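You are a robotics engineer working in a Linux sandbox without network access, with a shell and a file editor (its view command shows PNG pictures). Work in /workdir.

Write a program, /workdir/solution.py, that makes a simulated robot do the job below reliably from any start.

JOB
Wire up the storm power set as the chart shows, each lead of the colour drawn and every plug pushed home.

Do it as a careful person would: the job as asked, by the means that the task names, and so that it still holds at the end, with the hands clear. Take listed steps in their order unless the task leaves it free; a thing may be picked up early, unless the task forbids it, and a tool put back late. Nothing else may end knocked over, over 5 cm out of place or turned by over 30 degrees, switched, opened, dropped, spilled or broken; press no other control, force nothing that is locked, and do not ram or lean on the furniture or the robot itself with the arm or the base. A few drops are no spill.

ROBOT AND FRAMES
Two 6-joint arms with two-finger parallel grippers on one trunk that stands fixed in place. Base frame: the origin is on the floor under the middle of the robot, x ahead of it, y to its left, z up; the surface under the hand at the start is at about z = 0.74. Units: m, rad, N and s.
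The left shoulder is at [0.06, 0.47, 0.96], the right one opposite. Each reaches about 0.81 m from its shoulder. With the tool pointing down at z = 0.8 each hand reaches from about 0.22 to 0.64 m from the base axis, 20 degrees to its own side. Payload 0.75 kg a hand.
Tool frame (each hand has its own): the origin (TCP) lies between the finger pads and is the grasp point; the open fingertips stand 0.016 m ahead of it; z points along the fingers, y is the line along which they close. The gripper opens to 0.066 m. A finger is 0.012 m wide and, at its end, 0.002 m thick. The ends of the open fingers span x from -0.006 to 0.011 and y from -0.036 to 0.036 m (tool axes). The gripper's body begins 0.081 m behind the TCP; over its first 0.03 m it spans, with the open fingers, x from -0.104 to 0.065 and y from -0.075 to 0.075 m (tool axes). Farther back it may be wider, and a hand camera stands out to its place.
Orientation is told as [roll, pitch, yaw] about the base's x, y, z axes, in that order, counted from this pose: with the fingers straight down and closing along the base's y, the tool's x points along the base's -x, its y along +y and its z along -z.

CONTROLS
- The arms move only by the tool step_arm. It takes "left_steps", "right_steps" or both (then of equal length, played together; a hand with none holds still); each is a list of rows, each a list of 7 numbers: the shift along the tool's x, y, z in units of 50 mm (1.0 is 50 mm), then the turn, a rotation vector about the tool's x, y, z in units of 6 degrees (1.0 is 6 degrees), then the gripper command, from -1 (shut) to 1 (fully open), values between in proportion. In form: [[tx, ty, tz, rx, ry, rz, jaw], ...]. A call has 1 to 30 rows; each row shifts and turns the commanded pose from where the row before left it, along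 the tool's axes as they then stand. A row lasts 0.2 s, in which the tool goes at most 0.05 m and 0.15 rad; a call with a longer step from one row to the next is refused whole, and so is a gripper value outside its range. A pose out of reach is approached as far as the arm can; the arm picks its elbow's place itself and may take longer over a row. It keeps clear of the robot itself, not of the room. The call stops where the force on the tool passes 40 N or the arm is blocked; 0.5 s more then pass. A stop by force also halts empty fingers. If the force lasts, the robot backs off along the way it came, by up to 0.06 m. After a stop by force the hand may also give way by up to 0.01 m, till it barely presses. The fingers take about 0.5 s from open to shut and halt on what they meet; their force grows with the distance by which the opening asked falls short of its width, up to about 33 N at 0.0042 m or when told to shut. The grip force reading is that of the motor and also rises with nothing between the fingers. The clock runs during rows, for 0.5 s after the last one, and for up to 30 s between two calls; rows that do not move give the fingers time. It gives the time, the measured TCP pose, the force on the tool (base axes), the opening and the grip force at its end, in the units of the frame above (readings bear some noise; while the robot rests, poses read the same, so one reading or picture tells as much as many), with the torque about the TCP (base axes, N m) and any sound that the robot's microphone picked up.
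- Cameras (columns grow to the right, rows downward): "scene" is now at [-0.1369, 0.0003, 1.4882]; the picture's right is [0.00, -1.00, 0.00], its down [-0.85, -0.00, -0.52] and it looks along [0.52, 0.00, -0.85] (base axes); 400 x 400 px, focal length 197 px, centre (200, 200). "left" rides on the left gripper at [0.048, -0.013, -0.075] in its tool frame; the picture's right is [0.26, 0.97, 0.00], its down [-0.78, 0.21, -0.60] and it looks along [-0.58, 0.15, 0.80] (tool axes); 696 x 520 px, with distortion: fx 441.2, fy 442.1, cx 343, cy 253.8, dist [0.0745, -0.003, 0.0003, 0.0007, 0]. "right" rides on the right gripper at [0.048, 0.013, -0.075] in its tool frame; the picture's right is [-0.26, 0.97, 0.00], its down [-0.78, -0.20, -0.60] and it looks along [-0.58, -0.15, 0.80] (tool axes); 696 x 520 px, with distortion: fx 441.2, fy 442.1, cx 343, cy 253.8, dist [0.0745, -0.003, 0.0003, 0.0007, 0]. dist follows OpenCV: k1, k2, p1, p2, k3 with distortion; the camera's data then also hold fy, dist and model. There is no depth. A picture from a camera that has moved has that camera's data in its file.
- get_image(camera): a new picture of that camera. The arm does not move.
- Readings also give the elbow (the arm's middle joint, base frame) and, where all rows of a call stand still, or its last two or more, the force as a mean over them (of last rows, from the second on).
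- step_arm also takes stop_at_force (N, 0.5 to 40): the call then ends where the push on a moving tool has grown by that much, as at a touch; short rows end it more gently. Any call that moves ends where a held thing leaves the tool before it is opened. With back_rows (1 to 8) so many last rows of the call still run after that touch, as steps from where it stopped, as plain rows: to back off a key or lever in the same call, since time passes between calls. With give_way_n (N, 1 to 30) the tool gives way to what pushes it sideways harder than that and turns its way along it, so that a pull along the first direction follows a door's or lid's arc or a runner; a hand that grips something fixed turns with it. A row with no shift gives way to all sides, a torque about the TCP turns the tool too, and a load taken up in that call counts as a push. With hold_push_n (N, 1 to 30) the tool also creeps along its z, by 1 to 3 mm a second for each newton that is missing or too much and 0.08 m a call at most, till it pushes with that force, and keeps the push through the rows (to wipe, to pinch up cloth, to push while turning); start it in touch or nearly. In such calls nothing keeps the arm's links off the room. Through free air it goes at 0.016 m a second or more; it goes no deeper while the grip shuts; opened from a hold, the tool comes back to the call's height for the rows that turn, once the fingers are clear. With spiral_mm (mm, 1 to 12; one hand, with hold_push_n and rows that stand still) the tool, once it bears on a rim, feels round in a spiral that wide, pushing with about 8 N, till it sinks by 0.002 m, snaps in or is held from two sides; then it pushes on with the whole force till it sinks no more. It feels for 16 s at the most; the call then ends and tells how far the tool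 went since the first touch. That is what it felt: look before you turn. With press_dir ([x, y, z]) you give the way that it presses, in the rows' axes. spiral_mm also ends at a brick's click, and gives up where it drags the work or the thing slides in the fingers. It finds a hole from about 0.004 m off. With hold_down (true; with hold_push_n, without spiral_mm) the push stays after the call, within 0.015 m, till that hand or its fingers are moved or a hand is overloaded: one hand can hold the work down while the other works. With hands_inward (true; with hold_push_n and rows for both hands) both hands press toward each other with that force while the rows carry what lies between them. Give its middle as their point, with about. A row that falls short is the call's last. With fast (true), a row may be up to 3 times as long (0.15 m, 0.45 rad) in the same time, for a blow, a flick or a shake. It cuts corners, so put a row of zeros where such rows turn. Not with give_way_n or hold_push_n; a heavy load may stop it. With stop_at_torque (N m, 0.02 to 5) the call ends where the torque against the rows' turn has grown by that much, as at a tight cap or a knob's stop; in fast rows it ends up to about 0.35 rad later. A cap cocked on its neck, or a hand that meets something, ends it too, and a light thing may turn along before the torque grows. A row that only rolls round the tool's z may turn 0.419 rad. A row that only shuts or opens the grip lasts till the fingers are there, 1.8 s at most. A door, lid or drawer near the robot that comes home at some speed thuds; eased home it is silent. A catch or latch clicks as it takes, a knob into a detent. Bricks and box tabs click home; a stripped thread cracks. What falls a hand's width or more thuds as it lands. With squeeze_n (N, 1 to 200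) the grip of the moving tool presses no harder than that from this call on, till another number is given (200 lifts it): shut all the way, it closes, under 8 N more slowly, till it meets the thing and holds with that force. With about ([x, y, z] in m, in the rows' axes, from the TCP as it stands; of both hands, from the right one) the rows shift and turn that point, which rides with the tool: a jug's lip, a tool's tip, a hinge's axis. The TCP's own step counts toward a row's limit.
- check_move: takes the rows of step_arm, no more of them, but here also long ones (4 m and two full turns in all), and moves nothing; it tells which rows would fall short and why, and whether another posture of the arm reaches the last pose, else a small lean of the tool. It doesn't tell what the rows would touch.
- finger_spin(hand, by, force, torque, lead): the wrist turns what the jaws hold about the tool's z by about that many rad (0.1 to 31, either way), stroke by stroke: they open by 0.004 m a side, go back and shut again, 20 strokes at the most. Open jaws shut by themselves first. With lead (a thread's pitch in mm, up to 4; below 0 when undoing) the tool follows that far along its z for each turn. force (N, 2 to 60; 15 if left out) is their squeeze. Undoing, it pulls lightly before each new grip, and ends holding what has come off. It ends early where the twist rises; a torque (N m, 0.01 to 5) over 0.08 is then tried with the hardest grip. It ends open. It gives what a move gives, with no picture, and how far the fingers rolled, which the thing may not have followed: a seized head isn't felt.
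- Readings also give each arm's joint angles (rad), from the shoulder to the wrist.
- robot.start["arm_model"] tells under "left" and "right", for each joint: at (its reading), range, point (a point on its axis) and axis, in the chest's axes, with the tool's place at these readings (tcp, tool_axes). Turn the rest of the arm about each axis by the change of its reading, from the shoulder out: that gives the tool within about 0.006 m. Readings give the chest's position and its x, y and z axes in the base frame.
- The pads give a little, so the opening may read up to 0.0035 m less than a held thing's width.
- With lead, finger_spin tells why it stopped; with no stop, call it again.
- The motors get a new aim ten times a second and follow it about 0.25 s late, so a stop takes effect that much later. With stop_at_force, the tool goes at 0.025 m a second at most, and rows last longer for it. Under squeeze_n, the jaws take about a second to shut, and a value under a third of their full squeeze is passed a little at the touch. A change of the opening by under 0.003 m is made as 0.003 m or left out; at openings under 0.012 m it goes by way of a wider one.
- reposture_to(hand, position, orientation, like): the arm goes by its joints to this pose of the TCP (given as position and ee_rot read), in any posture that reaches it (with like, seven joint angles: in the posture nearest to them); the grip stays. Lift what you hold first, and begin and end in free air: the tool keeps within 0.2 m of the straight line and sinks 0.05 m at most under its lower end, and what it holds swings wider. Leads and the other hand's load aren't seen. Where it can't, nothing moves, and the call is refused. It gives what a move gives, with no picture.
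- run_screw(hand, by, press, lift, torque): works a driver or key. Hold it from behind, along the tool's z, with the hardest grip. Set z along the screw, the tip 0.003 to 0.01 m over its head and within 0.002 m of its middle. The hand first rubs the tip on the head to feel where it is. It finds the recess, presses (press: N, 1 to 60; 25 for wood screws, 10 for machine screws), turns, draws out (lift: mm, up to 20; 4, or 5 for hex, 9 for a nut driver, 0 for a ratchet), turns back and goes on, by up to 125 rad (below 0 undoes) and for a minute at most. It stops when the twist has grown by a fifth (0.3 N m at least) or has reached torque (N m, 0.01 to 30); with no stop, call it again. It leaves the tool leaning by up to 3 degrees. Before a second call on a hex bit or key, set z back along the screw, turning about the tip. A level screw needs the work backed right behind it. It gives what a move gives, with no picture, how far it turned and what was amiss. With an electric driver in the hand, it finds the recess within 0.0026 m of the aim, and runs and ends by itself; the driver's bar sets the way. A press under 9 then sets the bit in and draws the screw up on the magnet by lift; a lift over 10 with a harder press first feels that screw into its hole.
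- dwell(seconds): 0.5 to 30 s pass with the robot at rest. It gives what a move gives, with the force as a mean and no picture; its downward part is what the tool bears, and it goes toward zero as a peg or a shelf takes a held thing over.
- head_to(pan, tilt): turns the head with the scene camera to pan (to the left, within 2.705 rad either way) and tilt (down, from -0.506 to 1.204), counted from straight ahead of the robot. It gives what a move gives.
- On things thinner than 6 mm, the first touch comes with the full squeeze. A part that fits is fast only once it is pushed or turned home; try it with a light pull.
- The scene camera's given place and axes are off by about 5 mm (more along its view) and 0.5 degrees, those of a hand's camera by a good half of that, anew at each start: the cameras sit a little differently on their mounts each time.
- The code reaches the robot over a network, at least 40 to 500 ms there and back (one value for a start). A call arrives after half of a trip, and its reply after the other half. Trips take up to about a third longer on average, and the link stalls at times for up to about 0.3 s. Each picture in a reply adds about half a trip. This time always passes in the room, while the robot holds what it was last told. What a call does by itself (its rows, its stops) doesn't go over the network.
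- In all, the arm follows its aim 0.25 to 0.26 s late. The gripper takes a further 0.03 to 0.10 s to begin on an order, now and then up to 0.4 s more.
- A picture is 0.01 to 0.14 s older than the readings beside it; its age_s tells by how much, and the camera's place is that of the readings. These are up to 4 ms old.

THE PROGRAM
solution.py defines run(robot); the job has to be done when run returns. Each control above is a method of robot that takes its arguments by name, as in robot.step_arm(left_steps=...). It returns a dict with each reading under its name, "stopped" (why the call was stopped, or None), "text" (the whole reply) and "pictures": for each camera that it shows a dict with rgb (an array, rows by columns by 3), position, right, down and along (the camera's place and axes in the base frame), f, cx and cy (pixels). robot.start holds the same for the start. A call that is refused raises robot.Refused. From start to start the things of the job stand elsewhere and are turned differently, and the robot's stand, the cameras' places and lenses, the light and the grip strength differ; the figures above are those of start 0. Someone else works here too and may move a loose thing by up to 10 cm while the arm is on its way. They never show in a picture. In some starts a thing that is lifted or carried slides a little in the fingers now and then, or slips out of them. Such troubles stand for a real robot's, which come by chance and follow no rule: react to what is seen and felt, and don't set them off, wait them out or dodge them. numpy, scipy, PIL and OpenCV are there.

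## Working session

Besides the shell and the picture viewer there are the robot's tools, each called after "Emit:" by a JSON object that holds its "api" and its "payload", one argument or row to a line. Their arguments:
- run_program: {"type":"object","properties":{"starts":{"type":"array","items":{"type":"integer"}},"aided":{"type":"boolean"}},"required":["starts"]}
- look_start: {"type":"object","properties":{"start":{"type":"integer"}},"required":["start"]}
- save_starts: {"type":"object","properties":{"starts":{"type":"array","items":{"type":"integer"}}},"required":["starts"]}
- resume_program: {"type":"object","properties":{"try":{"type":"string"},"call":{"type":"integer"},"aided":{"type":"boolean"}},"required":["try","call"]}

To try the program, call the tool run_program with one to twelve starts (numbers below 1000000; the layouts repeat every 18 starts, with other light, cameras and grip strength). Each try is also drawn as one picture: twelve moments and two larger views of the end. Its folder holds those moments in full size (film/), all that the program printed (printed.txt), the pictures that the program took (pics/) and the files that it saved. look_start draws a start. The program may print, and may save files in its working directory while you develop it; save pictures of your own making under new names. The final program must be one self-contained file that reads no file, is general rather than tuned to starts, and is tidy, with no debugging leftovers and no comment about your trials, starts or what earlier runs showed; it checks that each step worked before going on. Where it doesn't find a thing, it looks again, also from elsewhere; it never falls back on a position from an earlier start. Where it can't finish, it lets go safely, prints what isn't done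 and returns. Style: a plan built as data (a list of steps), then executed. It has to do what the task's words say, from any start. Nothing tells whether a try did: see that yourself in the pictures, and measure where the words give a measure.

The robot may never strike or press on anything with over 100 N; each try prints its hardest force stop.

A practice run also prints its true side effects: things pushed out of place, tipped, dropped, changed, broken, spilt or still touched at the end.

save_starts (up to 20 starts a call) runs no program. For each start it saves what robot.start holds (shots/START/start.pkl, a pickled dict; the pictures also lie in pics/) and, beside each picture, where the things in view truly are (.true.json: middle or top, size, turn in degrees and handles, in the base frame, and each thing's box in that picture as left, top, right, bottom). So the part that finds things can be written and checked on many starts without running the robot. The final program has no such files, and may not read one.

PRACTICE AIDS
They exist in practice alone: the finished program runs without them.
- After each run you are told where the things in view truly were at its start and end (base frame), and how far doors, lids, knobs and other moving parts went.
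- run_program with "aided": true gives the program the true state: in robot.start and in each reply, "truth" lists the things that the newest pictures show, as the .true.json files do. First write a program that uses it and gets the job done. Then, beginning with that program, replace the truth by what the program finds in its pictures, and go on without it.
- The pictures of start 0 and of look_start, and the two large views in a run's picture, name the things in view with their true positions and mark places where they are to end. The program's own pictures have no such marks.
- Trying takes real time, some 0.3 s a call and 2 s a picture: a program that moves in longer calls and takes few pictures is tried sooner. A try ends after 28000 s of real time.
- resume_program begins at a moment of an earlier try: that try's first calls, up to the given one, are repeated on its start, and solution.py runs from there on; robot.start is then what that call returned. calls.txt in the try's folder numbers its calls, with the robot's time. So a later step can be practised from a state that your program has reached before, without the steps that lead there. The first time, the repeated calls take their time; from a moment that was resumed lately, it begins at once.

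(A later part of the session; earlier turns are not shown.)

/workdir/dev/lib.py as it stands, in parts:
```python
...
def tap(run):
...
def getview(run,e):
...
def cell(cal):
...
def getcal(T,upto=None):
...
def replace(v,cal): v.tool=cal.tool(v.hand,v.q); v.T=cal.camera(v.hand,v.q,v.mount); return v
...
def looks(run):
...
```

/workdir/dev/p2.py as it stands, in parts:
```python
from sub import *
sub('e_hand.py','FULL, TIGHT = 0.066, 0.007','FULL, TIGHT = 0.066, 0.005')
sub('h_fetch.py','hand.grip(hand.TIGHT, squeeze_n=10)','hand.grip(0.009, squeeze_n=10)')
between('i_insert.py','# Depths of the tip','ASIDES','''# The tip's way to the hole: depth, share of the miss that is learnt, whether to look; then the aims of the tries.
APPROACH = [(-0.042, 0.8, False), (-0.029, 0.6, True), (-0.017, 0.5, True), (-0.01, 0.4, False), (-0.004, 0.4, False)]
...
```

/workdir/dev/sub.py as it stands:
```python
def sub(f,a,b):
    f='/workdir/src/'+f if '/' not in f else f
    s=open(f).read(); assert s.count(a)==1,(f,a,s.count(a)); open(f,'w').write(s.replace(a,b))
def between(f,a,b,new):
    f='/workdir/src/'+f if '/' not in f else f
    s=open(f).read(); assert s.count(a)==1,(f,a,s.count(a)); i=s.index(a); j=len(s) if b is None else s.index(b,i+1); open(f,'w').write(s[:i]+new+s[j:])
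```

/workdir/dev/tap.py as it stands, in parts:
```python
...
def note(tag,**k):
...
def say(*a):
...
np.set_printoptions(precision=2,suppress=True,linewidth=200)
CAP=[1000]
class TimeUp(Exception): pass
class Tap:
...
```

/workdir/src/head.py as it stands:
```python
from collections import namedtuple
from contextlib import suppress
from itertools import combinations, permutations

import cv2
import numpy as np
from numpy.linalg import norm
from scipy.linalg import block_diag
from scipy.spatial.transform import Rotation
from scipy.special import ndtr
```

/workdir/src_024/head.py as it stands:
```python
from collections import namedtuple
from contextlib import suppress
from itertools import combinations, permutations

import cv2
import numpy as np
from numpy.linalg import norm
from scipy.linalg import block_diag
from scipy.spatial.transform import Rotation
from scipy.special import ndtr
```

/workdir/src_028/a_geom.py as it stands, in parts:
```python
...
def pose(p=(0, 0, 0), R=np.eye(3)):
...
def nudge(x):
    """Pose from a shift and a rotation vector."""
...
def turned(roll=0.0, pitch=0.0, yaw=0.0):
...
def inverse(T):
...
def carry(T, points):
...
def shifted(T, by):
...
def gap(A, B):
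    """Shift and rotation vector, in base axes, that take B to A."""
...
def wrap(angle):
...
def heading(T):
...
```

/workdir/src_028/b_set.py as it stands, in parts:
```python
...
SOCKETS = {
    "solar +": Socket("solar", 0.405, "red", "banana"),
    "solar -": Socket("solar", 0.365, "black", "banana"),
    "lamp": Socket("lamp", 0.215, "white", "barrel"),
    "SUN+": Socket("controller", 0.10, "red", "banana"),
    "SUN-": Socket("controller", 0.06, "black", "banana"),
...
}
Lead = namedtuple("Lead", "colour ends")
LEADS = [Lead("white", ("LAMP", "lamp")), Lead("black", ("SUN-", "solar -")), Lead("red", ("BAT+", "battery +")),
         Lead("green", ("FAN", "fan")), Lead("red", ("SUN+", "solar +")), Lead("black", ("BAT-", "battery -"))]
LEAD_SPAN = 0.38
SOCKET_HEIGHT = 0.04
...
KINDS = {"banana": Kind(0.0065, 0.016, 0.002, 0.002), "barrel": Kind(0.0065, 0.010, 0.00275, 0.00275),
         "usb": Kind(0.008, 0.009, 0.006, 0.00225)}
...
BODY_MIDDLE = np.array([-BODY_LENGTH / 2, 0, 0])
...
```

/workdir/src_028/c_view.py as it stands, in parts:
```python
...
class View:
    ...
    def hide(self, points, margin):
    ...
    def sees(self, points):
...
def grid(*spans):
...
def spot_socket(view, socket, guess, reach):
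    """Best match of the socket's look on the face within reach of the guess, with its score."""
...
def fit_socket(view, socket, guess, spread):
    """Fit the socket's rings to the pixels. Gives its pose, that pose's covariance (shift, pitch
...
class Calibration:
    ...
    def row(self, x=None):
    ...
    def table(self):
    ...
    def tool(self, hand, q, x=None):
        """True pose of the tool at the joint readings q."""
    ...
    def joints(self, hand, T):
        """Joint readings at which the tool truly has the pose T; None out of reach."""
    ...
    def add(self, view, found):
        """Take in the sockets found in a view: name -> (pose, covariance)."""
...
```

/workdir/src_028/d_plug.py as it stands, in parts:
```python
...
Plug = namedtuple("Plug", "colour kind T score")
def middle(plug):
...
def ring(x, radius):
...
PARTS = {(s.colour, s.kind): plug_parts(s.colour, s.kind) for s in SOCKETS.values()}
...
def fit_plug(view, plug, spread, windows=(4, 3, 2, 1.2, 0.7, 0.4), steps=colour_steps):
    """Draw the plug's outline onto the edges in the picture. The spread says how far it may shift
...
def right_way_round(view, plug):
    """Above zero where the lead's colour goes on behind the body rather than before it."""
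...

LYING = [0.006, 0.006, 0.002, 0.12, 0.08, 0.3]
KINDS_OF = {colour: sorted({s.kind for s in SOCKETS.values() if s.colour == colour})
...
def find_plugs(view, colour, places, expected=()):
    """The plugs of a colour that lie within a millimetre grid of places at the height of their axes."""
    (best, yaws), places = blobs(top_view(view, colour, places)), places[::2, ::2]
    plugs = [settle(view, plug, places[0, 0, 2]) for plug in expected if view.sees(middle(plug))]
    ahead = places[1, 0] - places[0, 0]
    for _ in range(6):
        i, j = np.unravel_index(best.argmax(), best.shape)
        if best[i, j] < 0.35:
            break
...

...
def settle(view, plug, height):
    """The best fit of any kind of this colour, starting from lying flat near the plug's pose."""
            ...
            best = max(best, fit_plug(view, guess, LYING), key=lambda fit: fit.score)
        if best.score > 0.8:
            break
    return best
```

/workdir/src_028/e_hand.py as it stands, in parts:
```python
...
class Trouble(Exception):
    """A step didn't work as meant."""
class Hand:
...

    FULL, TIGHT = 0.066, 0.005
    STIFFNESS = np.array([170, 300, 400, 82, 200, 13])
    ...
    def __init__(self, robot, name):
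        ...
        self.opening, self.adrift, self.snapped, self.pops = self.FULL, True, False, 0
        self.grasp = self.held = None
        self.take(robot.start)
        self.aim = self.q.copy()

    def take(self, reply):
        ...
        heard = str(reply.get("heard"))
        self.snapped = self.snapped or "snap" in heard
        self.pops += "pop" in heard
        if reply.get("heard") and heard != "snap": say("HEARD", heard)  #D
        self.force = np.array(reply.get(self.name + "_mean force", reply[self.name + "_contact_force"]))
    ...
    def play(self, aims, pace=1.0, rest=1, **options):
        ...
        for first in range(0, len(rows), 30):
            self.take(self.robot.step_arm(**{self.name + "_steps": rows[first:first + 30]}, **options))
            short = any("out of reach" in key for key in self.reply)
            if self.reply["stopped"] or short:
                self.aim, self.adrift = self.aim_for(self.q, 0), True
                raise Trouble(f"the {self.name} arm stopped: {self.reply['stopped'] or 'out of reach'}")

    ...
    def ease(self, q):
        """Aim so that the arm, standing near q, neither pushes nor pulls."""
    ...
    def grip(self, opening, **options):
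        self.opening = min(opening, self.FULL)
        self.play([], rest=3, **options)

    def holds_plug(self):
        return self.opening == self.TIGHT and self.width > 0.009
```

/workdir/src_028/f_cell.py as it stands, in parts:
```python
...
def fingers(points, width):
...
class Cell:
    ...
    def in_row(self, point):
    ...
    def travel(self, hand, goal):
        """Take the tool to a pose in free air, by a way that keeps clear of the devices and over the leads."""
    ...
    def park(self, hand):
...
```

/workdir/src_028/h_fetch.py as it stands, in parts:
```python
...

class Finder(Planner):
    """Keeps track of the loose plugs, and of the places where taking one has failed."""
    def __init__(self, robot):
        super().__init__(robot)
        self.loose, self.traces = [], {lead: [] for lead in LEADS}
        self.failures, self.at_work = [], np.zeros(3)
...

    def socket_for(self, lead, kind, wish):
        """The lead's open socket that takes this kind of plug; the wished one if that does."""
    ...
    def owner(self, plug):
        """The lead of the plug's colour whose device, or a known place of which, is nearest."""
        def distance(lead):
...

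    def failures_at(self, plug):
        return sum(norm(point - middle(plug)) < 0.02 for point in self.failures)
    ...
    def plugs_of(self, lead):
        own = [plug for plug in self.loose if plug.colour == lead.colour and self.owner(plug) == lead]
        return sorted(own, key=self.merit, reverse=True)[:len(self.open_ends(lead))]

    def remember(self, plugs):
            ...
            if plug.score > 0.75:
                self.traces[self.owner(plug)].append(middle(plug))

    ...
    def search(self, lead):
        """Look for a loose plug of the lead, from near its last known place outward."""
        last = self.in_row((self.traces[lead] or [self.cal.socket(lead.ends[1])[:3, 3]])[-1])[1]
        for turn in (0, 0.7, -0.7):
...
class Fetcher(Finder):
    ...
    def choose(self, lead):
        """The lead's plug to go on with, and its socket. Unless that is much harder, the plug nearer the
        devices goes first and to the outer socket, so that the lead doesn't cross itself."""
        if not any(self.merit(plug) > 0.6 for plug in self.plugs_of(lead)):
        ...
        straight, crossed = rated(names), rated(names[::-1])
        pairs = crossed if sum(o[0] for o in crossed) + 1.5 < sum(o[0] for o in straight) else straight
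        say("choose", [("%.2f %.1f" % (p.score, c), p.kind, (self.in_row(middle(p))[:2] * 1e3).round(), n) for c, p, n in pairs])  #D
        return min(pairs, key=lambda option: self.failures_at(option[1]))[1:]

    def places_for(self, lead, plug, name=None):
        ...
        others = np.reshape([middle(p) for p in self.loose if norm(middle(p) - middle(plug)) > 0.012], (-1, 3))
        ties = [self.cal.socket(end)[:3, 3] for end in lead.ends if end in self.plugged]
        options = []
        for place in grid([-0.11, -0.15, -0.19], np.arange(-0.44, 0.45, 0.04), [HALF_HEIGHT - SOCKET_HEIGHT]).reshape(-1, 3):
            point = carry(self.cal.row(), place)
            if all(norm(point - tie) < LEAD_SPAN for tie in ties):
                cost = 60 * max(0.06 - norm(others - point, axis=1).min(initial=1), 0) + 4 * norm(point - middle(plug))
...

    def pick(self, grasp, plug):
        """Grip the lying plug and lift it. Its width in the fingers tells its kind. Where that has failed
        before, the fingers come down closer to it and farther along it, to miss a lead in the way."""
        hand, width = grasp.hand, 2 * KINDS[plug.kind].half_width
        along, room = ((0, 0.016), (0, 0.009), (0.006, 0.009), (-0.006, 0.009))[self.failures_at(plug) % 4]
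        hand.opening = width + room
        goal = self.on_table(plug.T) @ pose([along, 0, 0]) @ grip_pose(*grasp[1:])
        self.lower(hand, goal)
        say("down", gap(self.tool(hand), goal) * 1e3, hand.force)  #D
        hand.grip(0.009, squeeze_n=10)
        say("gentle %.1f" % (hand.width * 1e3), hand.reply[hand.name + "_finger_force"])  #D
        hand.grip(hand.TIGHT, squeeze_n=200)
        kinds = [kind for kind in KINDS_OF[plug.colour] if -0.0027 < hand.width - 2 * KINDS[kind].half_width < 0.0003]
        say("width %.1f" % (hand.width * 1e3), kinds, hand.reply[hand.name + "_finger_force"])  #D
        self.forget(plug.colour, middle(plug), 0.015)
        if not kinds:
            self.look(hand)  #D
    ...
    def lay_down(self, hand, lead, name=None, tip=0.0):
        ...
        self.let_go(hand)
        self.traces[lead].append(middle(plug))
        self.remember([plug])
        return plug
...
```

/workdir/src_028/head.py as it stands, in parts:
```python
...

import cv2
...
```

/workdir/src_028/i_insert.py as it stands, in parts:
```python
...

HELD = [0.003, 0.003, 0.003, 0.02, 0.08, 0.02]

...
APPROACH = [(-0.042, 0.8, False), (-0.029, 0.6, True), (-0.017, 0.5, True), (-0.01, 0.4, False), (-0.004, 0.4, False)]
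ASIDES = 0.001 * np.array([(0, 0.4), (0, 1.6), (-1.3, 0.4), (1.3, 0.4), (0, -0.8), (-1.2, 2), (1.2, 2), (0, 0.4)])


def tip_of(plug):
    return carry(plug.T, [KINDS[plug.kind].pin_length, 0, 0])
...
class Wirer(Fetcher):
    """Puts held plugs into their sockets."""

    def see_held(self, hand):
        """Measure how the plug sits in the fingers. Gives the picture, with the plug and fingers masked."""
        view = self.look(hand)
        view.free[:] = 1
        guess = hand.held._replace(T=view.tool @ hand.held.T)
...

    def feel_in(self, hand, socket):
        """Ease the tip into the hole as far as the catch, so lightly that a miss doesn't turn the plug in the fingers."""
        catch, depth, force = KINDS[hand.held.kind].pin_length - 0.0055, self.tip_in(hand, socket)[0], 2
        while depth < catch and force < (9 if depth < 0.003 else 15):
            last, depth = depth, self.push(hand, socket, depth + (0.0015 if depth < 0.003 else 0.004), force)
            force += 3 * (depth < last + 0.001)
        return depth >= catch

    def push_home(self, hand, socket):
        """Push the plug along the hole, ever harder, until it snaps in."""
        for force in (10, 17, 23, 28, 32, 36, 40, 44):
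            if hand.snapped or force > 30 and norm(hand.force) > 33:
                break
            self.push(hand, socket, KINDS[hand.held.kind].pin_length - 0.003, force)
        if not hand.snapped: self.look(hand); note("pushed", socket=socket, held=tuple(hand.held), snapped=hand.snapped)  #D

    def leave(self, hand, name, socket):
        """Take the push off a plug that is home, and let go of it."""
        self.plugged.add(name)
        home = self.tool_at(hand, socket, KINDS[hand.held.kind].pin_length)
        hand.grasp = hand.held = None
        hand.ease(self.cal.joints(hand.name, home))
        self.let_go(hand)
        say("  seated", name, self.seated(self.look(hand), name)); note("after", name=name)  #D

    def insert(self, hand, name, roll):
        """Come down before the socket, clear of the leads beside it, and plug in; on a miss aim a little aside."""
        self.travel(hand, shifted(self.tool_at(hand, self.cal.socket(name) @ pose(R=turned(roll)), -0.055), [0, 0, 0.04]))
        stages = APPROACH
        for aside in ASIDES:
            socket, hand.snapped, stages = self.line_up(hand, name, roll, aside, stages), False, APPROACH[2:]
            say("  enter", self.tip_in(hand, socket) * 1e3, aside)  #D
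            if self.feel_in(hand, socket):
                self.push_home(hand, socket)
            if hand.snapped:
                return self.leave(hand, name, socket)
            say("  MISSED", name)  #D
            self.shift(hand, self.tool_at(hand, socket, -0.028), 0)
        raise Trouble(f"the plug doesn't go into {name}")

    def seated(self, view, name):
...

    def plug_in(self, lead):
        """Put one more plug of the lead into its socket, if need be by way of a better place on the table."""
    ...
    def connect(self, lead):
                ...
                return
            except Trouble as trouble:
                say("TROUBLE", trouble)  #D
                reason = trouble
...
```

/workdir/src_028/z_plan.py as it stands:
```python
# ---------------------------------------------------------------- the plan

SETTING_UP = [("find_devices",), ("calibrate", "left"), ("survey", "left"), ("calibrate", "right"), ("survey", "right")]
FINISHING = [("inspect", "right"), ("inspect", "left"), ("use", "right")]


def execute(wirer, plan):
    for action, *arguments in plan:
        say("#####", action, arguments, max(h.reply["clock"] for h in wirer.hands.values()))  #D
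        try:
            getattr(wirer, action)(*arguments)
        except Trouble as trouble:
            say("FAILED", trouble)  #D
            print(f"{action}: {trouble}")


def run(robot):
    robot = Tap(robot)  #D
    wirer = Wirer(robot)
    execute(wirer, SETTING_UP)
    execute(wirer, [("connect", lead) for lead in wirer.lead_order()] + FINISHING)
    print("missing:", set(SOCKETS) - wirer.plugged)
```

```bash
cd /workdir/dev; cat > ed1.py <<'E'
from sub import *
between('b_set.py','Lead = namedtuple','LEAD_SPAN','''# Of two leads of one colour, one belongs to the left side (1) and one to the right (-1).
Lead = namedtuple("Lead", "colour ends side")
LEADS = [Lead("red", ("SUN+", "solar +"), 1), Lead("black", ("SUN-", "solar -"), 1),
         Lead("white", ("LAMP", "lamp"), 0), Lead("green", ("FAN", "fan"), 0),
         Lead("red", ("BAT+", "battery +"), -1), Lead("black", ("BAT-", "battery -"), -1)]
LEAD_OF = {name: lead for lead in LEADS for name in lead.ends}
''')
sub('e_hand.py','''        self.snapped = self.snapped or "snap" in heard
        self.pops += "pop" in heard
''','''        if "snap" in heard or "pop" in heard:
            self.snapped = heard.rfind("snap") > heard.rfind("pop")
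        self.pops += heard.count("pop")
''')
between('h_fetch.py','        self.loose, self.traces = ','    def socket_for','''        self.loose, self.last_seen = [], {}
        self.failures, self.at_work = [], np.zeros(3)

    def open_ends(self, lead):
        return [name for name in lead.ends if name not in self.plugged]

    def span(self, lead, point):
        """How far the point is from the lead's end that is plugged in."""
        return max([norm(point - self.cal.socket(end)[:3, 3]) for end in lead.ends if end in self.plugged], default=0)

''')
between('h_fetch.py','        """The lead of the plug\'s colour whose device','    def failures_at','''        """The lead of the plug's colour; of two, the one on whose side it lies, and rather an unfinished one."""
        y = self.in_row(middle(plug))[1]
        return max((lead for lead in LEADS if lead.colour == plug.colour),
                   key=lambda lead: y * lead.side + 0.24 * bool(self.open_ends(lead)))

''')
sub('h_fetch.py','''        own = [plug for plug in self.loose if plug.colour == lead.colour and self.owner(plug) == lead]
''','''        own = [plug for plug in self.loose if self.owner(plug) == lead and self.span(lead, middle(plug)) < LEAD_SPAN + 0.1]
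''')
sub('h_fetch.py','self.traces[self.owner(plug)].append(middle(plug))','self.last_seen[self.owner(plug)] = middle(plug)')
sub('h_fetch.py','last = self.in_row((self.traces[lead] or [self.cal.socket(lead.ends[1])[:3, 3]])[-1])[1]','last = self.in_row(self.last_seen.get(lead, self.cal.socket(lead.ends[1])[:3, 3]))[1]')
sub('h_fetch.py','''        """The lead's plug to go on with, and its socket. Unless that is much harder, the plug nearer the
        devices goes first and to the outer socket, so that the lead doesn't cross itself."""''','''        """The lead's plug to go on with, and its socket. The outer socket is served first and, unless that
        is much harder, with the plug nearer the devices, so that the lead doesn't cross itself."""''')
sub('h_fetch.py','pairs = crossed if sum(','pairs = crossed[::-1] if sum(')
sub('h_fetch.py','''        return min(pairs, key=lambda option: self.failures_at(option[1]))[1:]
''','''        plug = min((option[1] for option in pairs), key=self.failures_at)
        return plug, self.socket_for(lead, plug.kind, names[0])
''')
sub('h_fetch.py','''        ties = [self.cal.socket(end)[:3, 3] for end in lead.ends if end in self.plugged]
''','')
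sub('h_fetch.py','if all(norm(point - tie) < LEAD_SPAN for tie in ties):','if self.span(lead, point) < LEAD_SPAN and place[1] * lead.side >= 0.05 * abs(lead.side):')
between('h_fetch.py','    def pick(self, grasp, plug):','        kinds = [kind','''    def pick(self, grasp, plug):
        """Grip the lying plug and lift it. Its width in the fingers tells its kind. Where that has failed
        before, the fingers come down closer to it and farther along it, to miss a lead in the way."""
        hand, width = grasp.hand, 2 * KINDS[plug.kind].half_width
        along, room = FOOTINGS[self.failures_at(plug) % len(FOOTINGS)]
        hand.opening = width + room
        goal = self.on_table(plug.T) @ pose([along, 0, 0]) @ grip_pose(*grasp[1:])
        self.lower(hand, goal)
        say("down", gap(self.tool(hand), goal) * 1e3, hand.force)  #D
        hand.grip(hand.LIGHT, squeeze_n=10)
        say("gentle %.1f" % (hand.width * 1e3), hand.reply[hand.name + "_finger_force"])  #D
        if hand.width > width + 0.0005:
            self.shift(hand, goal @ pose([0, 0, -0.006]), 0)
            say("lifted %.1f" % (hand.width * 1e3))  #D
        hand.grip(hand.TIGHT, squeeze_n=200)
''')
sub('h_fetch.py','''        self.traces[lead].append(middle(plug))
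''','')
sub('h_fetch.py','''class Finder(Planner):''','''# Where the fingers come down on successive tries: shift along the plug, and room beside it.
FOOTINGS = [(0, 0.016), (0, 0.008), (0.006, 0.008), (-0.006, 0.008), (0, 0.004), (0.006, 0.022), (-0.006, 0.022)]


class Finder(Planner):''')
sub('e_hand.py','FULL, TIGHT = 0.066, 0.005','FULL, LIGHT, TIGHT = 0.066, 0.009, 0.005')
sub('e_hand.py','return self.opening == self.TIGHT and self.width > 0.009','return self.opening <= self.LIGHT and self.width > 0.0102')

sub('i_insert.py','[(0, 0.4), (0, 1.6), (-1.3, 0.4), (1.3, 0.4), (0, -0.8), (-1.2, 2), (1.2, 2), (0, 0.4)]','[(0, 0.5), (0, 1.7), (-1.3, 0.5), (1.3, 0.5), (0, -0.7), (-1.2, 2), (1.2, 2), (0, 0.5)]')
sub('i_insert.py','''    """Puts held plugs into their sockets."""
''','''    """Puts held plugs into their sockets."""

    def __init__(self, robot):
        super().__init__(robot)
        self.seats, self.lead = {}, None
''')
sub('i_insert.py','''def tip_of(plug):''','''# How a plug was brought to its socket: the grasp, the plug in the tool's axes, its roll and the socket as then seen.
Seat = namedtuple("Seat", "grasp held roll socket")


def tip_of(plug):''')
between('i_insert.py','    def feel_in(self','    def plug_in(self','''    def feel_in(self, hand, socket):
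        """Ease the tip into the hole as far as the catch, so lightly that a miss doesn't turn the plug in the fingers."""
        catch, depth, force = min(KINDS[hand.held.kind].pin_length - 0.0055, 0.008), self.tip_in(hand, socket)[0], 2
        while depth < catch and force < (9 if depth < 0.003 else 18):
            last, depth = depth, self.push(hand, socket, max(depth + (0.0015 if depth < 0.003 else 0.004), 0), force)
            force += 3 * (depth < last + 0.001)
        return depth >= catch

    def push_home(self, hand, socket):
        """Push the plug along the hole as it lies in it, ever harder, until it snaps in."""
        socket = socket @ pose(self.tip_in(hand, socket) * [0, 0.7, 0.7])
        with suppress(Trouble):
            for force in (10, 17, 23, 28, 32, 36, 40, 45, 50):
                if not hand.snapped and (force < 30 or norm(hand.force) < 34):
                    self.push(hand, socket, KINDS[hand.held.kind].pin_length - 0.003, force)
        if not hand.snapped: self.look(hand); note("pushed", socket=socket, held=tuple(hand.held), snapped=hand.snapped)  #D

    def pull_back(self, hand, socket):
        """Draw the held plug out of the socket; the pop that this may give means no harm."""
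        pops = hand.pops
        for _ in range(2):
            if self.tip_in(hand, socket)[0] > -0.015:
                self.shift(hand, self.tool_at(hand, socket, -0.028), 0)
        hand.pops = pops

    def leave(self, hand, name, socket):
        """Take the push off a plug that is home, and let go of it."""
        self.plugged.add(name)
        home = self.tool_at(hand, socket, KINDS[hand.held.kind].pin_length)
        hand.grasp = hand.held = None
        hand.ease(self.cal.joints(hand.name, home))
        self.let_go(hand)
        say("  in", name)  #D

    def insert(self, hand, name, roll, stages=APPROACH):
        """Plug in the plug that is held before the socket; on a miss aim a little aside."""
        for aside in ASIDES:
            socket, hand.snapped, stages = self.line_up(hand, name, roll, aside, stages), False, APPROACH[2:]
            self.seats[name] = Seat(hand.grasp, hand.held, roll, socket)
            say("  enter", self.tip_in(hand, socket) * 1e3, aside)  #D
            if self.feel_in(hand, socket):
                self.push_home(hand, socket)
            if hand.snapped:
                return self.leave(hand, name, socket)
            say("  MISSED", name)  #D
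            self.pull_back(hand, socket)
        raise Trouble(f"the plug doesn't go into {name}")

''')
between('i_insert.py','    def plug_in(self',None,'''    def plug_in(self, lead, plug, name):
        """Put the plug into its socket, if need be by way of a better place on the table. It comes down
        well before the socket, clear of the leads beside that."""
        for relays in range(4):
            say("=====", name)  #D
            grasp, plug, name = self.close_in(lead, plug, name, felt=relays > 0)
            hand = grasp.hand
            self.pick(grasp, plug)
            name = self.socket_for(lead, hand.held.kind, name)
            on_side = hand.held.kind != SOCKETS[name].kind
            if hand.grasp.turn == 0 and grasp.tilt > 0.1 and not on_side:
                self.see_held(hand)
                cost, roll = self.best_roll(hand, hand.held.T, name)
                say("  for", name, "cost %.2f roll %.2f" % (cost, roll))  #D
                if cost < 2.5:
                    before = self.tool_at(hand, self.cal.socket(name) @ pose(R=turned(roll)), -0.055)
                    self.travel(hand, shifted(before, [0, 0, 0.04]))
                    return self.insert(hand, name, roll)
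            plug = self.lay_down(hand, lead, name, tip=on_side * 0.75 * (-1) ** relays)
        raise Trouble(f"no grasp of the {lead.colour} plug serves for {name}")

    def set_aside(self, hand):
        """Lay a plug that is still in the hand on the table, backing away from the sockets first."""
        if hand.held is not None:
            self.last_seen[self.lead] = carry(self.tool(hand), middle(hand.held))
            if hand.holds_plug():
                depth = self.in_row(carry(self.tool(hand), tip_of(hand.held)))[0]
                if depth > -0.03:
                    self.shift(hand, shifted(self.tool(hand), -(depth + 0.04) * self.cal.row()[:3, 0]), 0)
                self.lay_down(hand, self.lead)

    def recover(self):
        """After a mishap: get both hands empty and into free air."""
        for hand in self.hands.values():
            for _ in range(2):
                with suppress(Trouble):
                    self.set_aside(hand)
            with suppress(Trouble):
                if hand.opening <= hand.LIGHT or self.tool(hand)[2, 3] < self.cal.table() + 0.07:
                    self.let_go(hand)
            with suppress(Trouble):
                if hand.adrift:
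                    self.park(hand)

    def connect(self, lead):
        """Plug in the open ends of the lead, trying anew after each mishap."""
        self.lead, mishaps = lead, 0
        while self.open_ends(lead):
            if max(hand.reply["clock"] for hand in self.hands.values()) > PATIENCE:
                raise Trouble("this is taking too long")
            plug, name = self.choose(lead)
            try:
                self.plug_in(lead, plug, name)
            except Trouble as trouble:
                say("TROUBLE", trouble)  #D
                self.failures.append(self.at_work)
                mishaps += 1
                if mishaps == 7:
                    raise
                self.recover()


''')
sub('i_insert.py','HELD = [','PATIENCE = 4000\nHELD = [')
sub('e_hand.py','''        self.grasp = self.held = None
''','''        self.grasp = self.held = None
        self.grips = 0
''')
sub('e_hand.py','''        self.opening = min(opening, self.FULL)
''','''        self.opening = min(opening, self.FULL)
        self.grips += 1
''')
sub('e_hand.py','''            self.take(self.robot.step_arm(**{self.name + "_steps": rows[first:first + 30]}, **options))
            short''','''            try:
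                self.take(self.robot.step_arm(**{self.name + "_steps": rows[first:first + 30]}, **options))
            except self.robot.Refused as refusal:
                self.reply = dict(self.reply, stopped=str(refusal))
            short''')
open('/workdir/src/j_review.py','w').write('''# ---------------------------------------------------------------- checking the work

# What a look at a socket shows: how far its plug stands out, and how much that speaks against its being home.
Finding = namedtuple("Finding", "out doubt")
SEATED = [0.003, 0.0015, 0.0004, 0.3, 0.02, 0.08]


class Checker(Wirer):
    """Makes sure that the plugs are still home, since handling one lead may pull at another."""

    def __init__(self, robot):
        super().__init__(robot)
        self.grips_at_review = 0

    def examine(self, view, name):
        """The finding for a socket in the picture; None if it is empty."""
        socket, guess, free = SOCKETS[name], self.cal.socket(name), view.free
        if spot_socket(view, socket, guess, 0.005)[1] > 0.89:
            return None
        for part in PARTS[socket.colour, socket.kind][:2]:
            view.hide(carry(guess, part), 6)
        rings = fit_socket(view, socket, guess, [0.001, 0.003, 0.003, 0.01, 0.01])
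        home = pose(rings[0][:3, 3], guess[:3, :3]) if rings and rings[2] > 0.75 else guess
        view.free = free
        view.hide(carry(home, ring(0, 0.0125)), 1)
        starts = grid([0, -0.005, -0.01], [0], [0], [0], [0], [0, 0.2, -0.2]).reshape(-1, 6)
        fit = max((fit_plug(view, Plug(socket.colour, socket.kind, home @ nudge(start), 0), SEATED, (2, 1.5, 1, 0.7))
                   for start in starts), key=lambda fit: fit.score)
        view.free, off = free, inverse(home) @ fit.T
        say("  examine", name, "%.2f x %.1f yaw %.0f" % (fit.score, off[0, 3] * 1e3, np.degrees(heading(off))))  #D
        if fit.score < 0.35:
            return Finding(0.0, 1.5)
        return Finding(max(-off[0, 3] - 0.001, 0), max(-off[0, 3] / 0.003, abs(heading(off)) / 0.18))

    def inspect(self):
        """Findings for all sockets that a plug has been brought to."""
        findings = dict.fromkeys(self.seats, Finding(0.0, 1.0))
        for y in (-0.385, -0.215, -0.06, 0.06, 0.215, 0.385):
            hand = self.hands["left" if y > 0 else "right"]
            names, goal = [name for name in self.seats if abs(SOCKETS[name].y - y) < 0.05], self.viewpoint(hand, y, 0.19, 0.9)
            if names and goal is not None:
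                self.use(hand.name).opening = hand.FULL
                self.travel(hand, goal)
                view = self.look(hand)
                note("inspect")  #D
                findings.update({name: self.examine(view, name) for name in names})
        return findings

    def press_again(self, name, finding):
        """Grip the plug in the socket as it was held, and push it. If it looks amiss and yet doesn't
        snap, plug it in anew. Gives whether it snapped at the push."""
        grasp, held, roll, socket = self.seats[name]
        hand, goal = self.use(grasp.hand.name), socket @ pose([-finding.out, 0, 0]) @ inverse(held.T)
        say("===== again", name, finding)  #D
        self.lead, hand.opening = LEAD_OF[name], opening_for(held.kind)
        self.travel(hand, goal @ HOVER)
        self.lower(hand, goal)
        hand.grip(hand.LIGHT, squeeze_n=10)
        hand.grip(hand.TIGHT, squeeze_n=200)
        say("width %.1f" % (hand.width * 1e3))  #D
        self.plugged.discard(name)
        hand.grasp, hand.held, hand.snapped = grasp, held, False
        self.check_grip(hand)
        self.push_home(hand, socket)
        snapped = hand.snapped
        if snapped or finding.doubt <= 1:
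            self.leave(hand, name, socket)
        else:
            self.pull_back(hand, socket)
            self.insert(hand, name, roll, APPROACH[1:])
        return snapped

    def review(self):
        """If anything was handled since the last review, look at all the sockets. Plugs that look amiss
        are pressed again; so are the others, until each pop that was heard is accounted for."""
        hands = self.hands.values()
        if self.grips_at_review == sum(hand.grips for hand in hands):
            return
        findings = self.inspect()
        self.grips_at_review, pops = sum(hand.grips for hand in hands), sum(hand.pops for hand in hands)
        for hand in hands:
            hand.pops = 0
        for name in [name for name, finding in findings.items() if finding is None]:
            say("  EMPTY", name)  #D
            pops -= name in self.plugged
            self.plugged.discard(name)
            self.last_seen[LEAD_OF[name]] = self.seats.pop(name).socket[:3, 3]
        for name in sorted(self.seats, key=lambda name: -findings[name].doubt):
            finding = findings[name] if name in self.plugged else findings[name]._replace(doubt=2.0)
            if pops > 0 or finding.doubt > 1:
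                try:
                    pops -= self.press_again(name, finding)
                except Trouble as trouble:
                    say("TROUBLE", trouble)  #D
                    self.recover()

    def stand_clear(self):
        self.recover()
        for hand in self.hands.values():
            hand.opening = hand.FULL
            self.park(hand)


'''.replace('except Trouble as trouble:\n                    say("TROUBLE", trouble)  #D','except Trouble:\n                    say("TROUBLE", __import__("sys").exc_info()[1])  #D'))
sub('i_insert.py','''            except Trouble as trouble:
                say("TROUBLE", trouble)  #D''','''            except Trouble:
                say("TROUBLE", __import__("sys").exc_info()[1])  #D''')
open('/workdir/src/z_plan.py','w').write('''# ---------------------------------------------------------------- the plan

SETTING_UP = [("find_devices",), ("calibrate", "left"), ("survey", "left"), ("calibrate", "right"), ("survey", "right")]
ROUNDS = 5


def wiring(leads):
    """Later rounds only have work to do where the review finds a socket empty or a lead was left undone."""
    return ([("connect", lead) for lead in leads] + [("review",)]) * ROUNDS + [("stand_clear",)]


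def execute(worker, plan):
    """Carry out the steps; after one that fails, get the hands free and go on. Gives whether all worked."""
    worked = True
    for action, *arguments in plan:
        say("#####", action, arguments, max(h.reply["clock"] for h in worker.hands.values()))  #D
        try:
            getattr(worker, action)(*arguments)
        except Exception as trouble:
            say("FAILED", trouble if isinstance(trouble, Trouble) else __import__("traceback").format_exc())  #D
            print(f"Step {action} failed: {trouble}")
            worked = False
            with suppress(Exception):
                worker.recover()
    return worked


def run(robot):
    robot = Tap(robot)  #D
    worker = Checker(robot)
    if execute(worker, SETTING_UP) or execute(worker, SETTING_UP):
        execute(worker, wiring(worker.lead_order()))
    missing = [name for name in SOCKETS if name not in worker.plugged]
    print(f"Not done: no plug is home in {', '.join(missing)}." if missing else "All twelve plugs are home.")
    say("END", missing, max(h.reply["clock"] for h in worker.hands.values()))  #D
''')
E
python3 ed1.py && cd .. && sed -i 's/CAP=\[1000\]/CAP=[1100]/' dev/tap.py && dev/build.sh
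```

```text
1726 solution.py
```

```bash
cd /workdir/dev; cat > ed2.py <<'E'
from sub import *
between('z_plan.py','def execute(worker',None,'''def attempt(worker, action, *arguments):
    """Carry out one step; if it fails, get the hands free. Gives whether it worked."""
    say("#####", action, arguments, max(h.reply["clock"] for h in worker.hands.values()))  #D
    try:
        getattr(worker, action)(*arguments)
        return True
    except Exception as trouble:
        say("FAILED", trouble if isinstance(trouble, Trouble) else __import__("traceback").format_exc())  #D
        print(f"Step {action} failed: {trouble}")
        with suppress(Exception):
            worker.recover()
        return False


def run(robot):
    robot = Tap(robot)  #D
    worker = Checker(robot)
    if any(all(attempt(worker, *step) for step in SETTING_UP) for _ in range(2)):
        for step in wiring(worker.lead_order()):
            attempt(worker, *step)
    missing = [name for name in SOCKETS if name not in worker.plugged]
    print(f"Not done: no plug is home in {', '.join(missing)}." if missing else "All twelve plugs are home.")
    say("END", missing, max(h.reply["clock"] for h in worker.hands.values()))  #D
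''')
sub('j_review.py','''        self.grips_at_review = 0
''','''        self.grips_at_review, self.pressed = 0, set()
''')
sub('j_review.py','def press_again(self, name, finding):','def press_again(self, name, out, amiss):')
sub('j_review.py','pose([-finding.out, 0, 0])','pose([-out, 0, 0])')
sub('j_review.py','say("===== again", name, finding)','say("===== again", name, out, amiss)')
sub('j_review.py','if snapped or finding.doubt <= 1:','if snapped or not amiss:')
sub('j_review.py','''        return snapped
''','''        self.pressed.add(name)
        return snapped
''')
sub('j_review.py','''            finding = findings[name] if name in self.plugged else findings[name]._replace(doubt=2.0)
            if pops > 0 or finding.doubt > 1:
                try:
                    pops -= self.press_again(name, finding)
''','''            amiss = name not in self.plugged or findings[name].doubt > 1 and name not in self.pressed
            if amiss or pops > 0:
                try:
                    pops -= self.press_again(name, findings[name].out, amiss)
''')
E
python3 ed2.py; cat > t57.py <<'E'
from lib import *
from collections import defaultdict
R=defaultdict(list)
for f in sorted(glob.glob('/workdir/runs/%s_start*'%sys.argv[1])):
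    T=tap(os.path.basename(f)); name=None; last=None; snap=False; prev=None
    for e in T:
        if e['tag']=='lined': name=e['name']; prev=None
        if e['tag']=='call' and 'snap' in str(e['reply'].get('heard')): snap=True
        if e['tag']=='push':
            if snap: R[SOCKETS[name].kind].append((e['force'],round(norm(e['f'])),round(norm(prev['f'])) if prev else 0)); snap=False
            prev=e
for k,v in R.items(): print(k,sorted(v))
E
python3 t57.py 028; python3 t57.py 024
```

```text
banana [(17, 13, 17), (17, 14, 13), (17, 14, 19), (17, 16, 18), (17, 17, 18), (17, 18, 16), (17, 21, 19), (23, 15, 15), (23, 15, 18), (23, 16, 19), (23, 17, 17), (23, 17, 18), (23, 20, 17), (23, 21, 24), (28, 18, 15), (28, 19, 30), (44, 33, 31)]
```

```bash
cd /workdir/dev; cat t37.py; cat v1.py; cat lg.sh; cat t39.py
```

```text
from lib import *
ims=[]
for a in sys.argv[1:]:
    run,ns=a.split(':'); run=run.replace('s','_start'); T,L=looks(run); c=cell(getcal(T))
    for n in map(int,ns.split(',')):
        v=getview(run,L[n]); g=v.grey; c.mark_table(v); v.grey=g; e=[e for e in T if e['n']==n and e['tag']=='found'][0]; w=Plug(*e['wanted']); t=time.time()
        G=c.table_grid(middle(w),0.08); F=find_plugs(v,w.colour,G,0.25); t=time.time()-t
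        s=settle(v,w,G[0,0,2])
        print(run,n,'%.1fs'%t,['%s %.2f %d %d'%(p.kind,p.score,norm(middle(p)-middle(w))*1e3,np.degrees(wrap(heading(p.T)-heading(w.T)))) for p in F],'seed %.2f'%s.score,'blob %.2f'%blobs(top_view(v,w.colour,G))[0].max())
        tv=cv2.resize(top_view(v,w.colour,G),(220,220))[::-1,::-1]; ims+=[crop(v,F[0] if F else s,220,0.05,str(n)),np.dstack([tv]*3)*255]
show(ims,6)
# v1.py run:n,n,.. run:n.. -> montage of looks with found plugs
from lib import *
ims=[]; k=float(os.environ.get('K',0.62))
for a in sys.argv[1:]:
    run,ns=a.split(':'); run=run.replace('s','_start') if 'start' not in run else run; T,L=looks(run)
    for n in map(int,ns.split(',')):
        n=max(m for m in L if m<=n); v=getview(run,L[n]); im=v.rgb.copy()
        for e in T:
            if e['n']==n and e['tag']=='found':
                for p in e['plugs']: draw(im,v,Plug(*p))
                if 'wanted' in e: cv2.circle(im,tuple(map(int,v.project(middle(Plug(*e['wanted']))))),5,(255,0,255),-1)
        im=cv2.resize(im[::-1,::-1],None,fx=k,fy=k,interpolation=cv2.INTER_AREA); cv2.putText(im,'%s %d'%(run,n),(2,14),0,.5,(255,255,0)); ims.append(im)
show(ims,int(os.environ.get('C',3)))
#!/bin/bash
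# lg.sh run start from to
awk -F'[][]' -v a=${3:-0} -v b=${4:-99999} '($2>=a && $2<=b)' /workdir/runs/$1_start$2/log.txt | grep -v "^\[[0-9]*\]   \(at\|held\|socket\|push\|enter\|for\)\|\] down \[\|=====" | sed 's/array(//g; s/Lead(colour=//; s/  */ /g' | cut -c1-${W:-130}
# insertion table
import re,sys,glob,numpy as np
np.set_printoptions(precision=1,suppress=True,linewidth=200)
def vec(s): return [np.array([float(x) for x in m.split()]) for m in re.findall(r'\[([-\d\. e+]+)\]',s)]
for f in sorted(glob.glob(f'/workdir/runs/{sys.argv[1]}_start*/log.txt')):
    st=f.split('start')[1].split('/')[0]; k=0; cur=None; out=[]
    for l in open(f):
        n=int(l[1:l.index(']')]); l=l[l.index(']')+1:]
        if l.startswith('   for'): name=l.split('for ')[1].split(' cost')[0]; roll=l.split('roll ')[1].strip(); k=0
        if l.startswith(' near'): hand=l.split()[1][0]; tilt=vec(l)[0][0]
        if l.startswith('   held'): hs=l.split()[1]; ss='-'
        if l.startswith('   socket'): ss=l.split()[1]
        if l.startswith('   enter'): k+=1; cur=[st,n,name,hand,tilt,roll,k,hs,ss,vec(l)[0][1:],[]]
        if cur and l.startswith('   push'): cur[-1].append((l.split()[1],vec(l)[0][0]))
        if cur and (l.startswith('   seated') or 'MISSED' in l or 'TROUBLE' in l):
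            res='ok' if 'seated' in l else 'MISS' if 'MISS' in l else 'TROUBLE'
            if len(sys.argv)>2 and (res!='ok' or sys.argv[2]=='all'): print(*cur[:-1],' '.join('%s:%.0f'%p for p in cur[-1]),res)
            out.append(res[0] if k>1 else ' '+res[0]); cur=None
    print('==',st,''.join(out))
```

```bash
cd /workdir/dev; cat t16.py; python3 - <<'E'
from lib import *
T=tap('024_start10'); e=[e for e in T if e['tag']=='call' and e['n']==398][0]
for t in e['reply']['truth']: print(str(t)[:330])
E
```

```text
from lib import *
ims=[];S=[];t0=time.time();nv=0;miss=[]
for st in map(int,sys.argv[1].split(',')):
    run=f'010_start{st}'; T=tap(run); cal=getcal(T); c=cell(cal); tr=[t for t in T[0]['reply']['truth'] if 'plug' in t['name']]; D=[]
    for a,b in zip(T,T[2:]):
        if a['tag']!='survey': continue
        v=replace(getview(run,b),cal); c.mark_table(v); nv+=1
        y=carry(inverse(cal.row()),v.T[:3,3])[1]; pl=c.table_grid(); j=int((y+0.62)*1000); pl=pl[:,max(j-250,0):j+250]; F=[]
        for col in KINDS_OF:
            for p in find_plugs(v,col,pl):
                m=carry(p.T,[(KINDS[p.kind].pin_length-0.038)/2,0,0]); t=min(tr,key=lambda t:norm(t['centre']-m)); d=m-t['centre']; F.append(p)
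                ok=norm(d)<0.015 and t['name']==col+' plug'; dy=np.degrees(wrap(heading(p.T)-np.radians(t['yaw']+90)))
                good=ok and abs(dy)<10 and (t['size'][0]>0.015)==(p.kind=='usb')
                if good: S.append(p.score); D.append(np.r_[d*1e3,dy])
                if (ok and not good) or p.score<0.72: ims.append(crop(v,p,text=f'{st}.{v.n} {col[0]}{p.kind[:3]} {p.score:.2f} {"ok" if good else "BAD" if ok else "?"}'))
        for t in tr:
            P=pose(np.array(t['centre'])+[0,0,0.002],turned(yaw=np.radians(t['yaw']+90)))@pose([0.012,0,0])
            if v.sees(carry(P,grid([-.04,.012],[-.01,.01],[0]))).all() and norm(P[:3,3]-v.T[:3,3])<0.38 and not any(norm(p.T[:3,3]-P[:3,3])<0.035 for p in F):
                ims.append(crop(v,Plug('red','barrel',P,0),text=f'{st}.{v.n} MISS'))
    print(st,len(D),np.mean(D,0),np.std(D,0))
print(np.percentile(S,[0,5,25,50,75]),(time.time()-t0)/nv,len(ims)); show(ims[:80],10)
{'name': 'red lead', 'centre': [0.321, 0.273, 0.743], 'corners': [[0.367, 0.355, 0.742], [0.333, 0.367, 0.742], [0.262, 0.178, 0.747], [0.309, 0.154, 0.746]], 'top_z': 0.747}
{'name': 'red plug', 'centre': [0.298, 0.131, 0.746], 'size': [0.013, 0.013, 0.054], 'yaw': 154.0, 'tilt': 90, 'foot_top_z': [0.74, 0.753]}
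{'name': 'red plug', 'centre': [0.253, 0.155, 0.746], 'size': [0.013, 0.013, 0.054], 'yaw': 159.0, 'tilt': 90, 'foot_top_z': [0.74, 0.753]}
{'name': 'green lead', 'centre': [0.407, -0.215, 0.771], 'corners': [[0.459, -0.315, 0.781], [0.459, -0.121, 0.78], [0.4, -0.142, 0.78], [0.436, -0.316, 0.773]], 'top_z': 0.784}
{'name': 'green plug', 'centre': [0.481, -0.12, 0.78], 'size': [0.013, 0.013, 0.048], 'yaw': -89.0, 'tilt': 91, 'foot_top_z': [0.773, 0.787]}
{'name': 'black lead', 'centre': [0.377, 0.127, 0.758], 'corners': [[0.459, -0.04, 0.78], [0.459, 0.265, 0.78], [0.33, 0.212, 0.742], [0.428, -0.029, 0.773]], 'top_z': 0.78}
{'name': 'black plug', 'centre': [0.484, 0.265, 0.78], 'size': [0.013, 0.013, 0.054], 'yaw': -90.0, 'tilt': 90, 'foot_top_z': [0.773, 0.787]}
{'name': 'black plug', 'centre': [0.484, -0.04, 0.78], 'size': [0.013, 0.013, 0.054], 'yaw': -90.0, 'tilt': 90, 'foot_top_z': [0.773, 0.788]}
{'name': 'red lead', 'centre': [0.408, -0.321, 0.759], 'corners': [[0.458, -0.465, 0.78], [0.459, -0.16, 0.78], [0.432, -0.17, 0.774], [0.407, -0.441, 0.763]], 'top_z': 0.78}
{'name': 'red plug', 'centre': [0.484, -0.16, 0.78], 'size': [0.013, 0.013, 0.054], 'yaw': -90.0, 'tilt': 90, 'foot_top_z': [0.773, 0.787]}
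{'name': 'white lead', 'centre': [0.382, -0.027, 0.752], 'corners': [[0.458, 0.115, 0.78], [0.43, 0.108, 0.774], [0.398, -0.201, 0.746], [0.398, -0.201, 0.746]], 'top_z': 0.78}
{'name': 'white plug', 'centre': [0.48, 0.115, 0.78], 'size': [0.013, 0.013, 0.048], 'yaw': -90.0, 'tilt': 90, 'foot_top_z': [0.773, 0.787]}
{'name': 'white plug', 'centre': [0.406, -0.221, 0.746], 'size': [0.016, 0.013, 0.047], 'yaw': -159.0, 'tilt': 90, 'foot_top_z': [0.74, 0.753]}
{'name': 'black lead', 'centre': [0.367, -0.423, 0.743], 'corners': [[0.438, -0.478, 0.742], [0.337, -0.297, 0.749], [0.264, -0.377, 0.746], [0.412, -0.504, 0.742]], 'top_z': 0.749}
{'name': 'wiring chart', 'centre': [0.748, -0.161, 0.918], 'size': [0.42, 0.193, 0.355], 'yaw': -76.0, 'tilt': 0, 'foot_top_z': [0.74, 1.095]}
```

```bash
cd /workdir/dev; cat > t58.py <<'E'
# near looks: re-detect with current code, compare with truth
from lib import *
from multiprocessing import Pool
def job(run):
    T,L=looks(run); out=[]; calls={e['n']:e for e in T if e['tag']=='call'}
    for e in T:
        if e['tag']=='found' and 'wanted' in e and (len(sys.argv)<3 or e['colour'] in sys.argv[2] or max([p[3] for p in e['plugs']]+[0])<0.72):
            c=cell(getcal(T,e['n'])); v=getview(run,L[e['n']]); g=v.grey; c.mark_table(v); v.grey=g; w=Plug(*e['wanted'])
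            tr=[t for t in calls[e['n']]['reply']['truth'] if t['name']==w.colour+' plug' and t['centre'][2]<0.765 and norm(t['centre']-middle(w))<0.09]
            def judge(F):
                s=''
                for p in F:
                    m=carry(p.T,[(KINDS[p.kind].pin_length-0.038)/2,0,0]); t=min(tr,key=lambda t:norm(t['centre']-m)) if tr else None
                    ok=t and norm((m-t['centre'])[:2])<0.012; dy=abs(np.degrees(wrap(heading(p.T)-np.radians(t['yaw']+90)))) if ok else 0
                    s+=' %s%.2f'%('?' if not ok else 'REV' if dy>25 else 'KIND' if (t['size'][0]>0.015)!=(p.kind=='usb') else '',p.score)
                return s
            F=find_plugs(v,w.colour,c.table_grid(middle(w),0.1),[w])
            out.append((run[9:],e['n'],w.colour,len(tr),judge([Plug(*p) for p in e['plugs']]),judge(F)))
    return out
if __name__=='__main__':
    with Pool(2) as P: R=sum(P.map(job,sorted(os.path.basename(f) for f in glob.glob('/workdir/runs/%s_start*'%sys.argv[1]))),[])
    for r in R:
        if any(k in r[4]+r[5] for k in('?','REV','KIND')) or len(r[4].split())!=len(r[5].split()) or not r[5] or len(r[5].split())<r[3]: print(*r[:4],'|',r[4],'|',r[5])
    print(len(R))
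E
cat > ed3.py <<'E'
from sub import *
sub('d_plug.py','''        if best.score > 0.8:
            break
    return best
''','''        if best.score > 0.8:
            break
    return best._replace(score=best.score * (1 + 0.5 * min(right_way_round(view, best), 0)))
''')
sub('d_plug.py','''    for _ in range(6):
        i, j = np.unravel_index(best.argmax(), best.shape)
        if best[i, j] < 0.35:''','''    plugs += [settle(view, plug._replace(T=plug.T @ END_FOR_END), places[0, 0, 2]) for plug in plugs if 0 < plug.score < 0.75]
    ahead = places[1, 0] - places[0, 0]
    for _ in range(8):
        i, j = np.unravel_index(best.argmax(), best.shape)
        if best[i, j] < 0.25:''')
sub('d_plug.py','''if view.sees(middle(plug))]
    ahead = places[1, 0] - places[0, 0]
''','''if view.sees(middle(plug))]
''')
sub('d_plug.py','''LYING = [''','''END_FOR_END = pose(2 * BODY_MIDDLE, turned(yaw=np.pi))
LYING = [''')
E
python3 ed3.py; time python3 t58.py 024 white
```

```text
0 83 black 1 |  | 
0 130 white 1 |  ?0.81 0.76 |  ?0.81 0.76
0 170 white 1 |  | 
0 172 white 0 |  | 
0 531 green 0 |  | 
0 533 green 0 |  | 
0 538 green 2 |  REV0.71 |  REV0.71
0 540 green 2 |  REV0.71 |  REV0.71
0 569 green 1 |  REV0.64 |  REV0.64
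10 337 green 0 |  | 
10 366 white 0 |  ?0.91 |  ?0.91
10 370 white 1 |  0.86 ?0.57 |  0.86 ?0.56
10 394 white 0 |  | 
10 398 white 1 |  REV0.57 |  0.59
10 661 black 1 |  | 
10 663 black 1 |  | 
10 666 black 0 |  | 
10 669 black 0 |  | 
12 248 red 1 |  ?0.71 |  ?0.71
12 493 white 2 |  0.82 |  0.82
12 495 white 2 |  0.84 |  0.84
12 520 white 0 |  | 
12 538 white 1 |  ?0.70 |  ?0.70
12 542 white 1 |  0.83 ?0.56 |  0.83 ?0.55
12 666 red 0 |  | 
12 1059 black 0 |  | 
12 1061 black 0 |  | 
12 1078 black 0 |  | 
12 1090 black 0 |  | 
12 1092 black 0 |  | 
12 1117 black 0 |  | 
12 1135 black 0 |  | 
12 1160 black 0 |  | 
12 1178 black 0 |  | 
12 1196 black 0 |  | 
12 1234 green 1 |  | 
16 78 black 1 |  ?0.57 |  ?0.57
16 129 red 0 |  | 
16 172 red 0 |  | 
16 188 red 0 |  | 
16 204 red 0 |  | 
16 221 red 0 |  | 
16 238 red 0 |  | 
16 254 red 0 |  | 
16 270 red 0 |  | 
16 291 white 1 |  ?0.76 0.76 |  ?0.76 0.76
16 327 white 0 |  | 
16 422 red 0 |  | 
16 424 red 0 |  | 
3 301 green 1 |  | 
3 396 black 1 |  ?0.55 | 
3 457 black 1 |  | 
3 459 black 0 |  | 
8 222 white 1 |  REV0.95 |  REV0.95
8 224 white 1 |  REV0.89 |  REV0.89
8 696 green 1 |  | 
8 726 red 2 |  | 
8 871 black 2 |  |  0.63
8 873 black 2 |  | 
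8 875 black 0 |  | 
8 933 black 0 |  | 
8 950 black 0 |  | 
8 982 black 0 |  | 
87
real	0m47.497s
user	1m21.923s
sys	0m1.179s
```

```bash
cd /workdir/dev; rm -f ../v/a.png; K=0.52 C=4 python3 v1.py 024s8:222,696,726 024s0:538,569,83,170 024s3:301,396,457 024s10:661 024s12:1234
```

```text
(no output)
```

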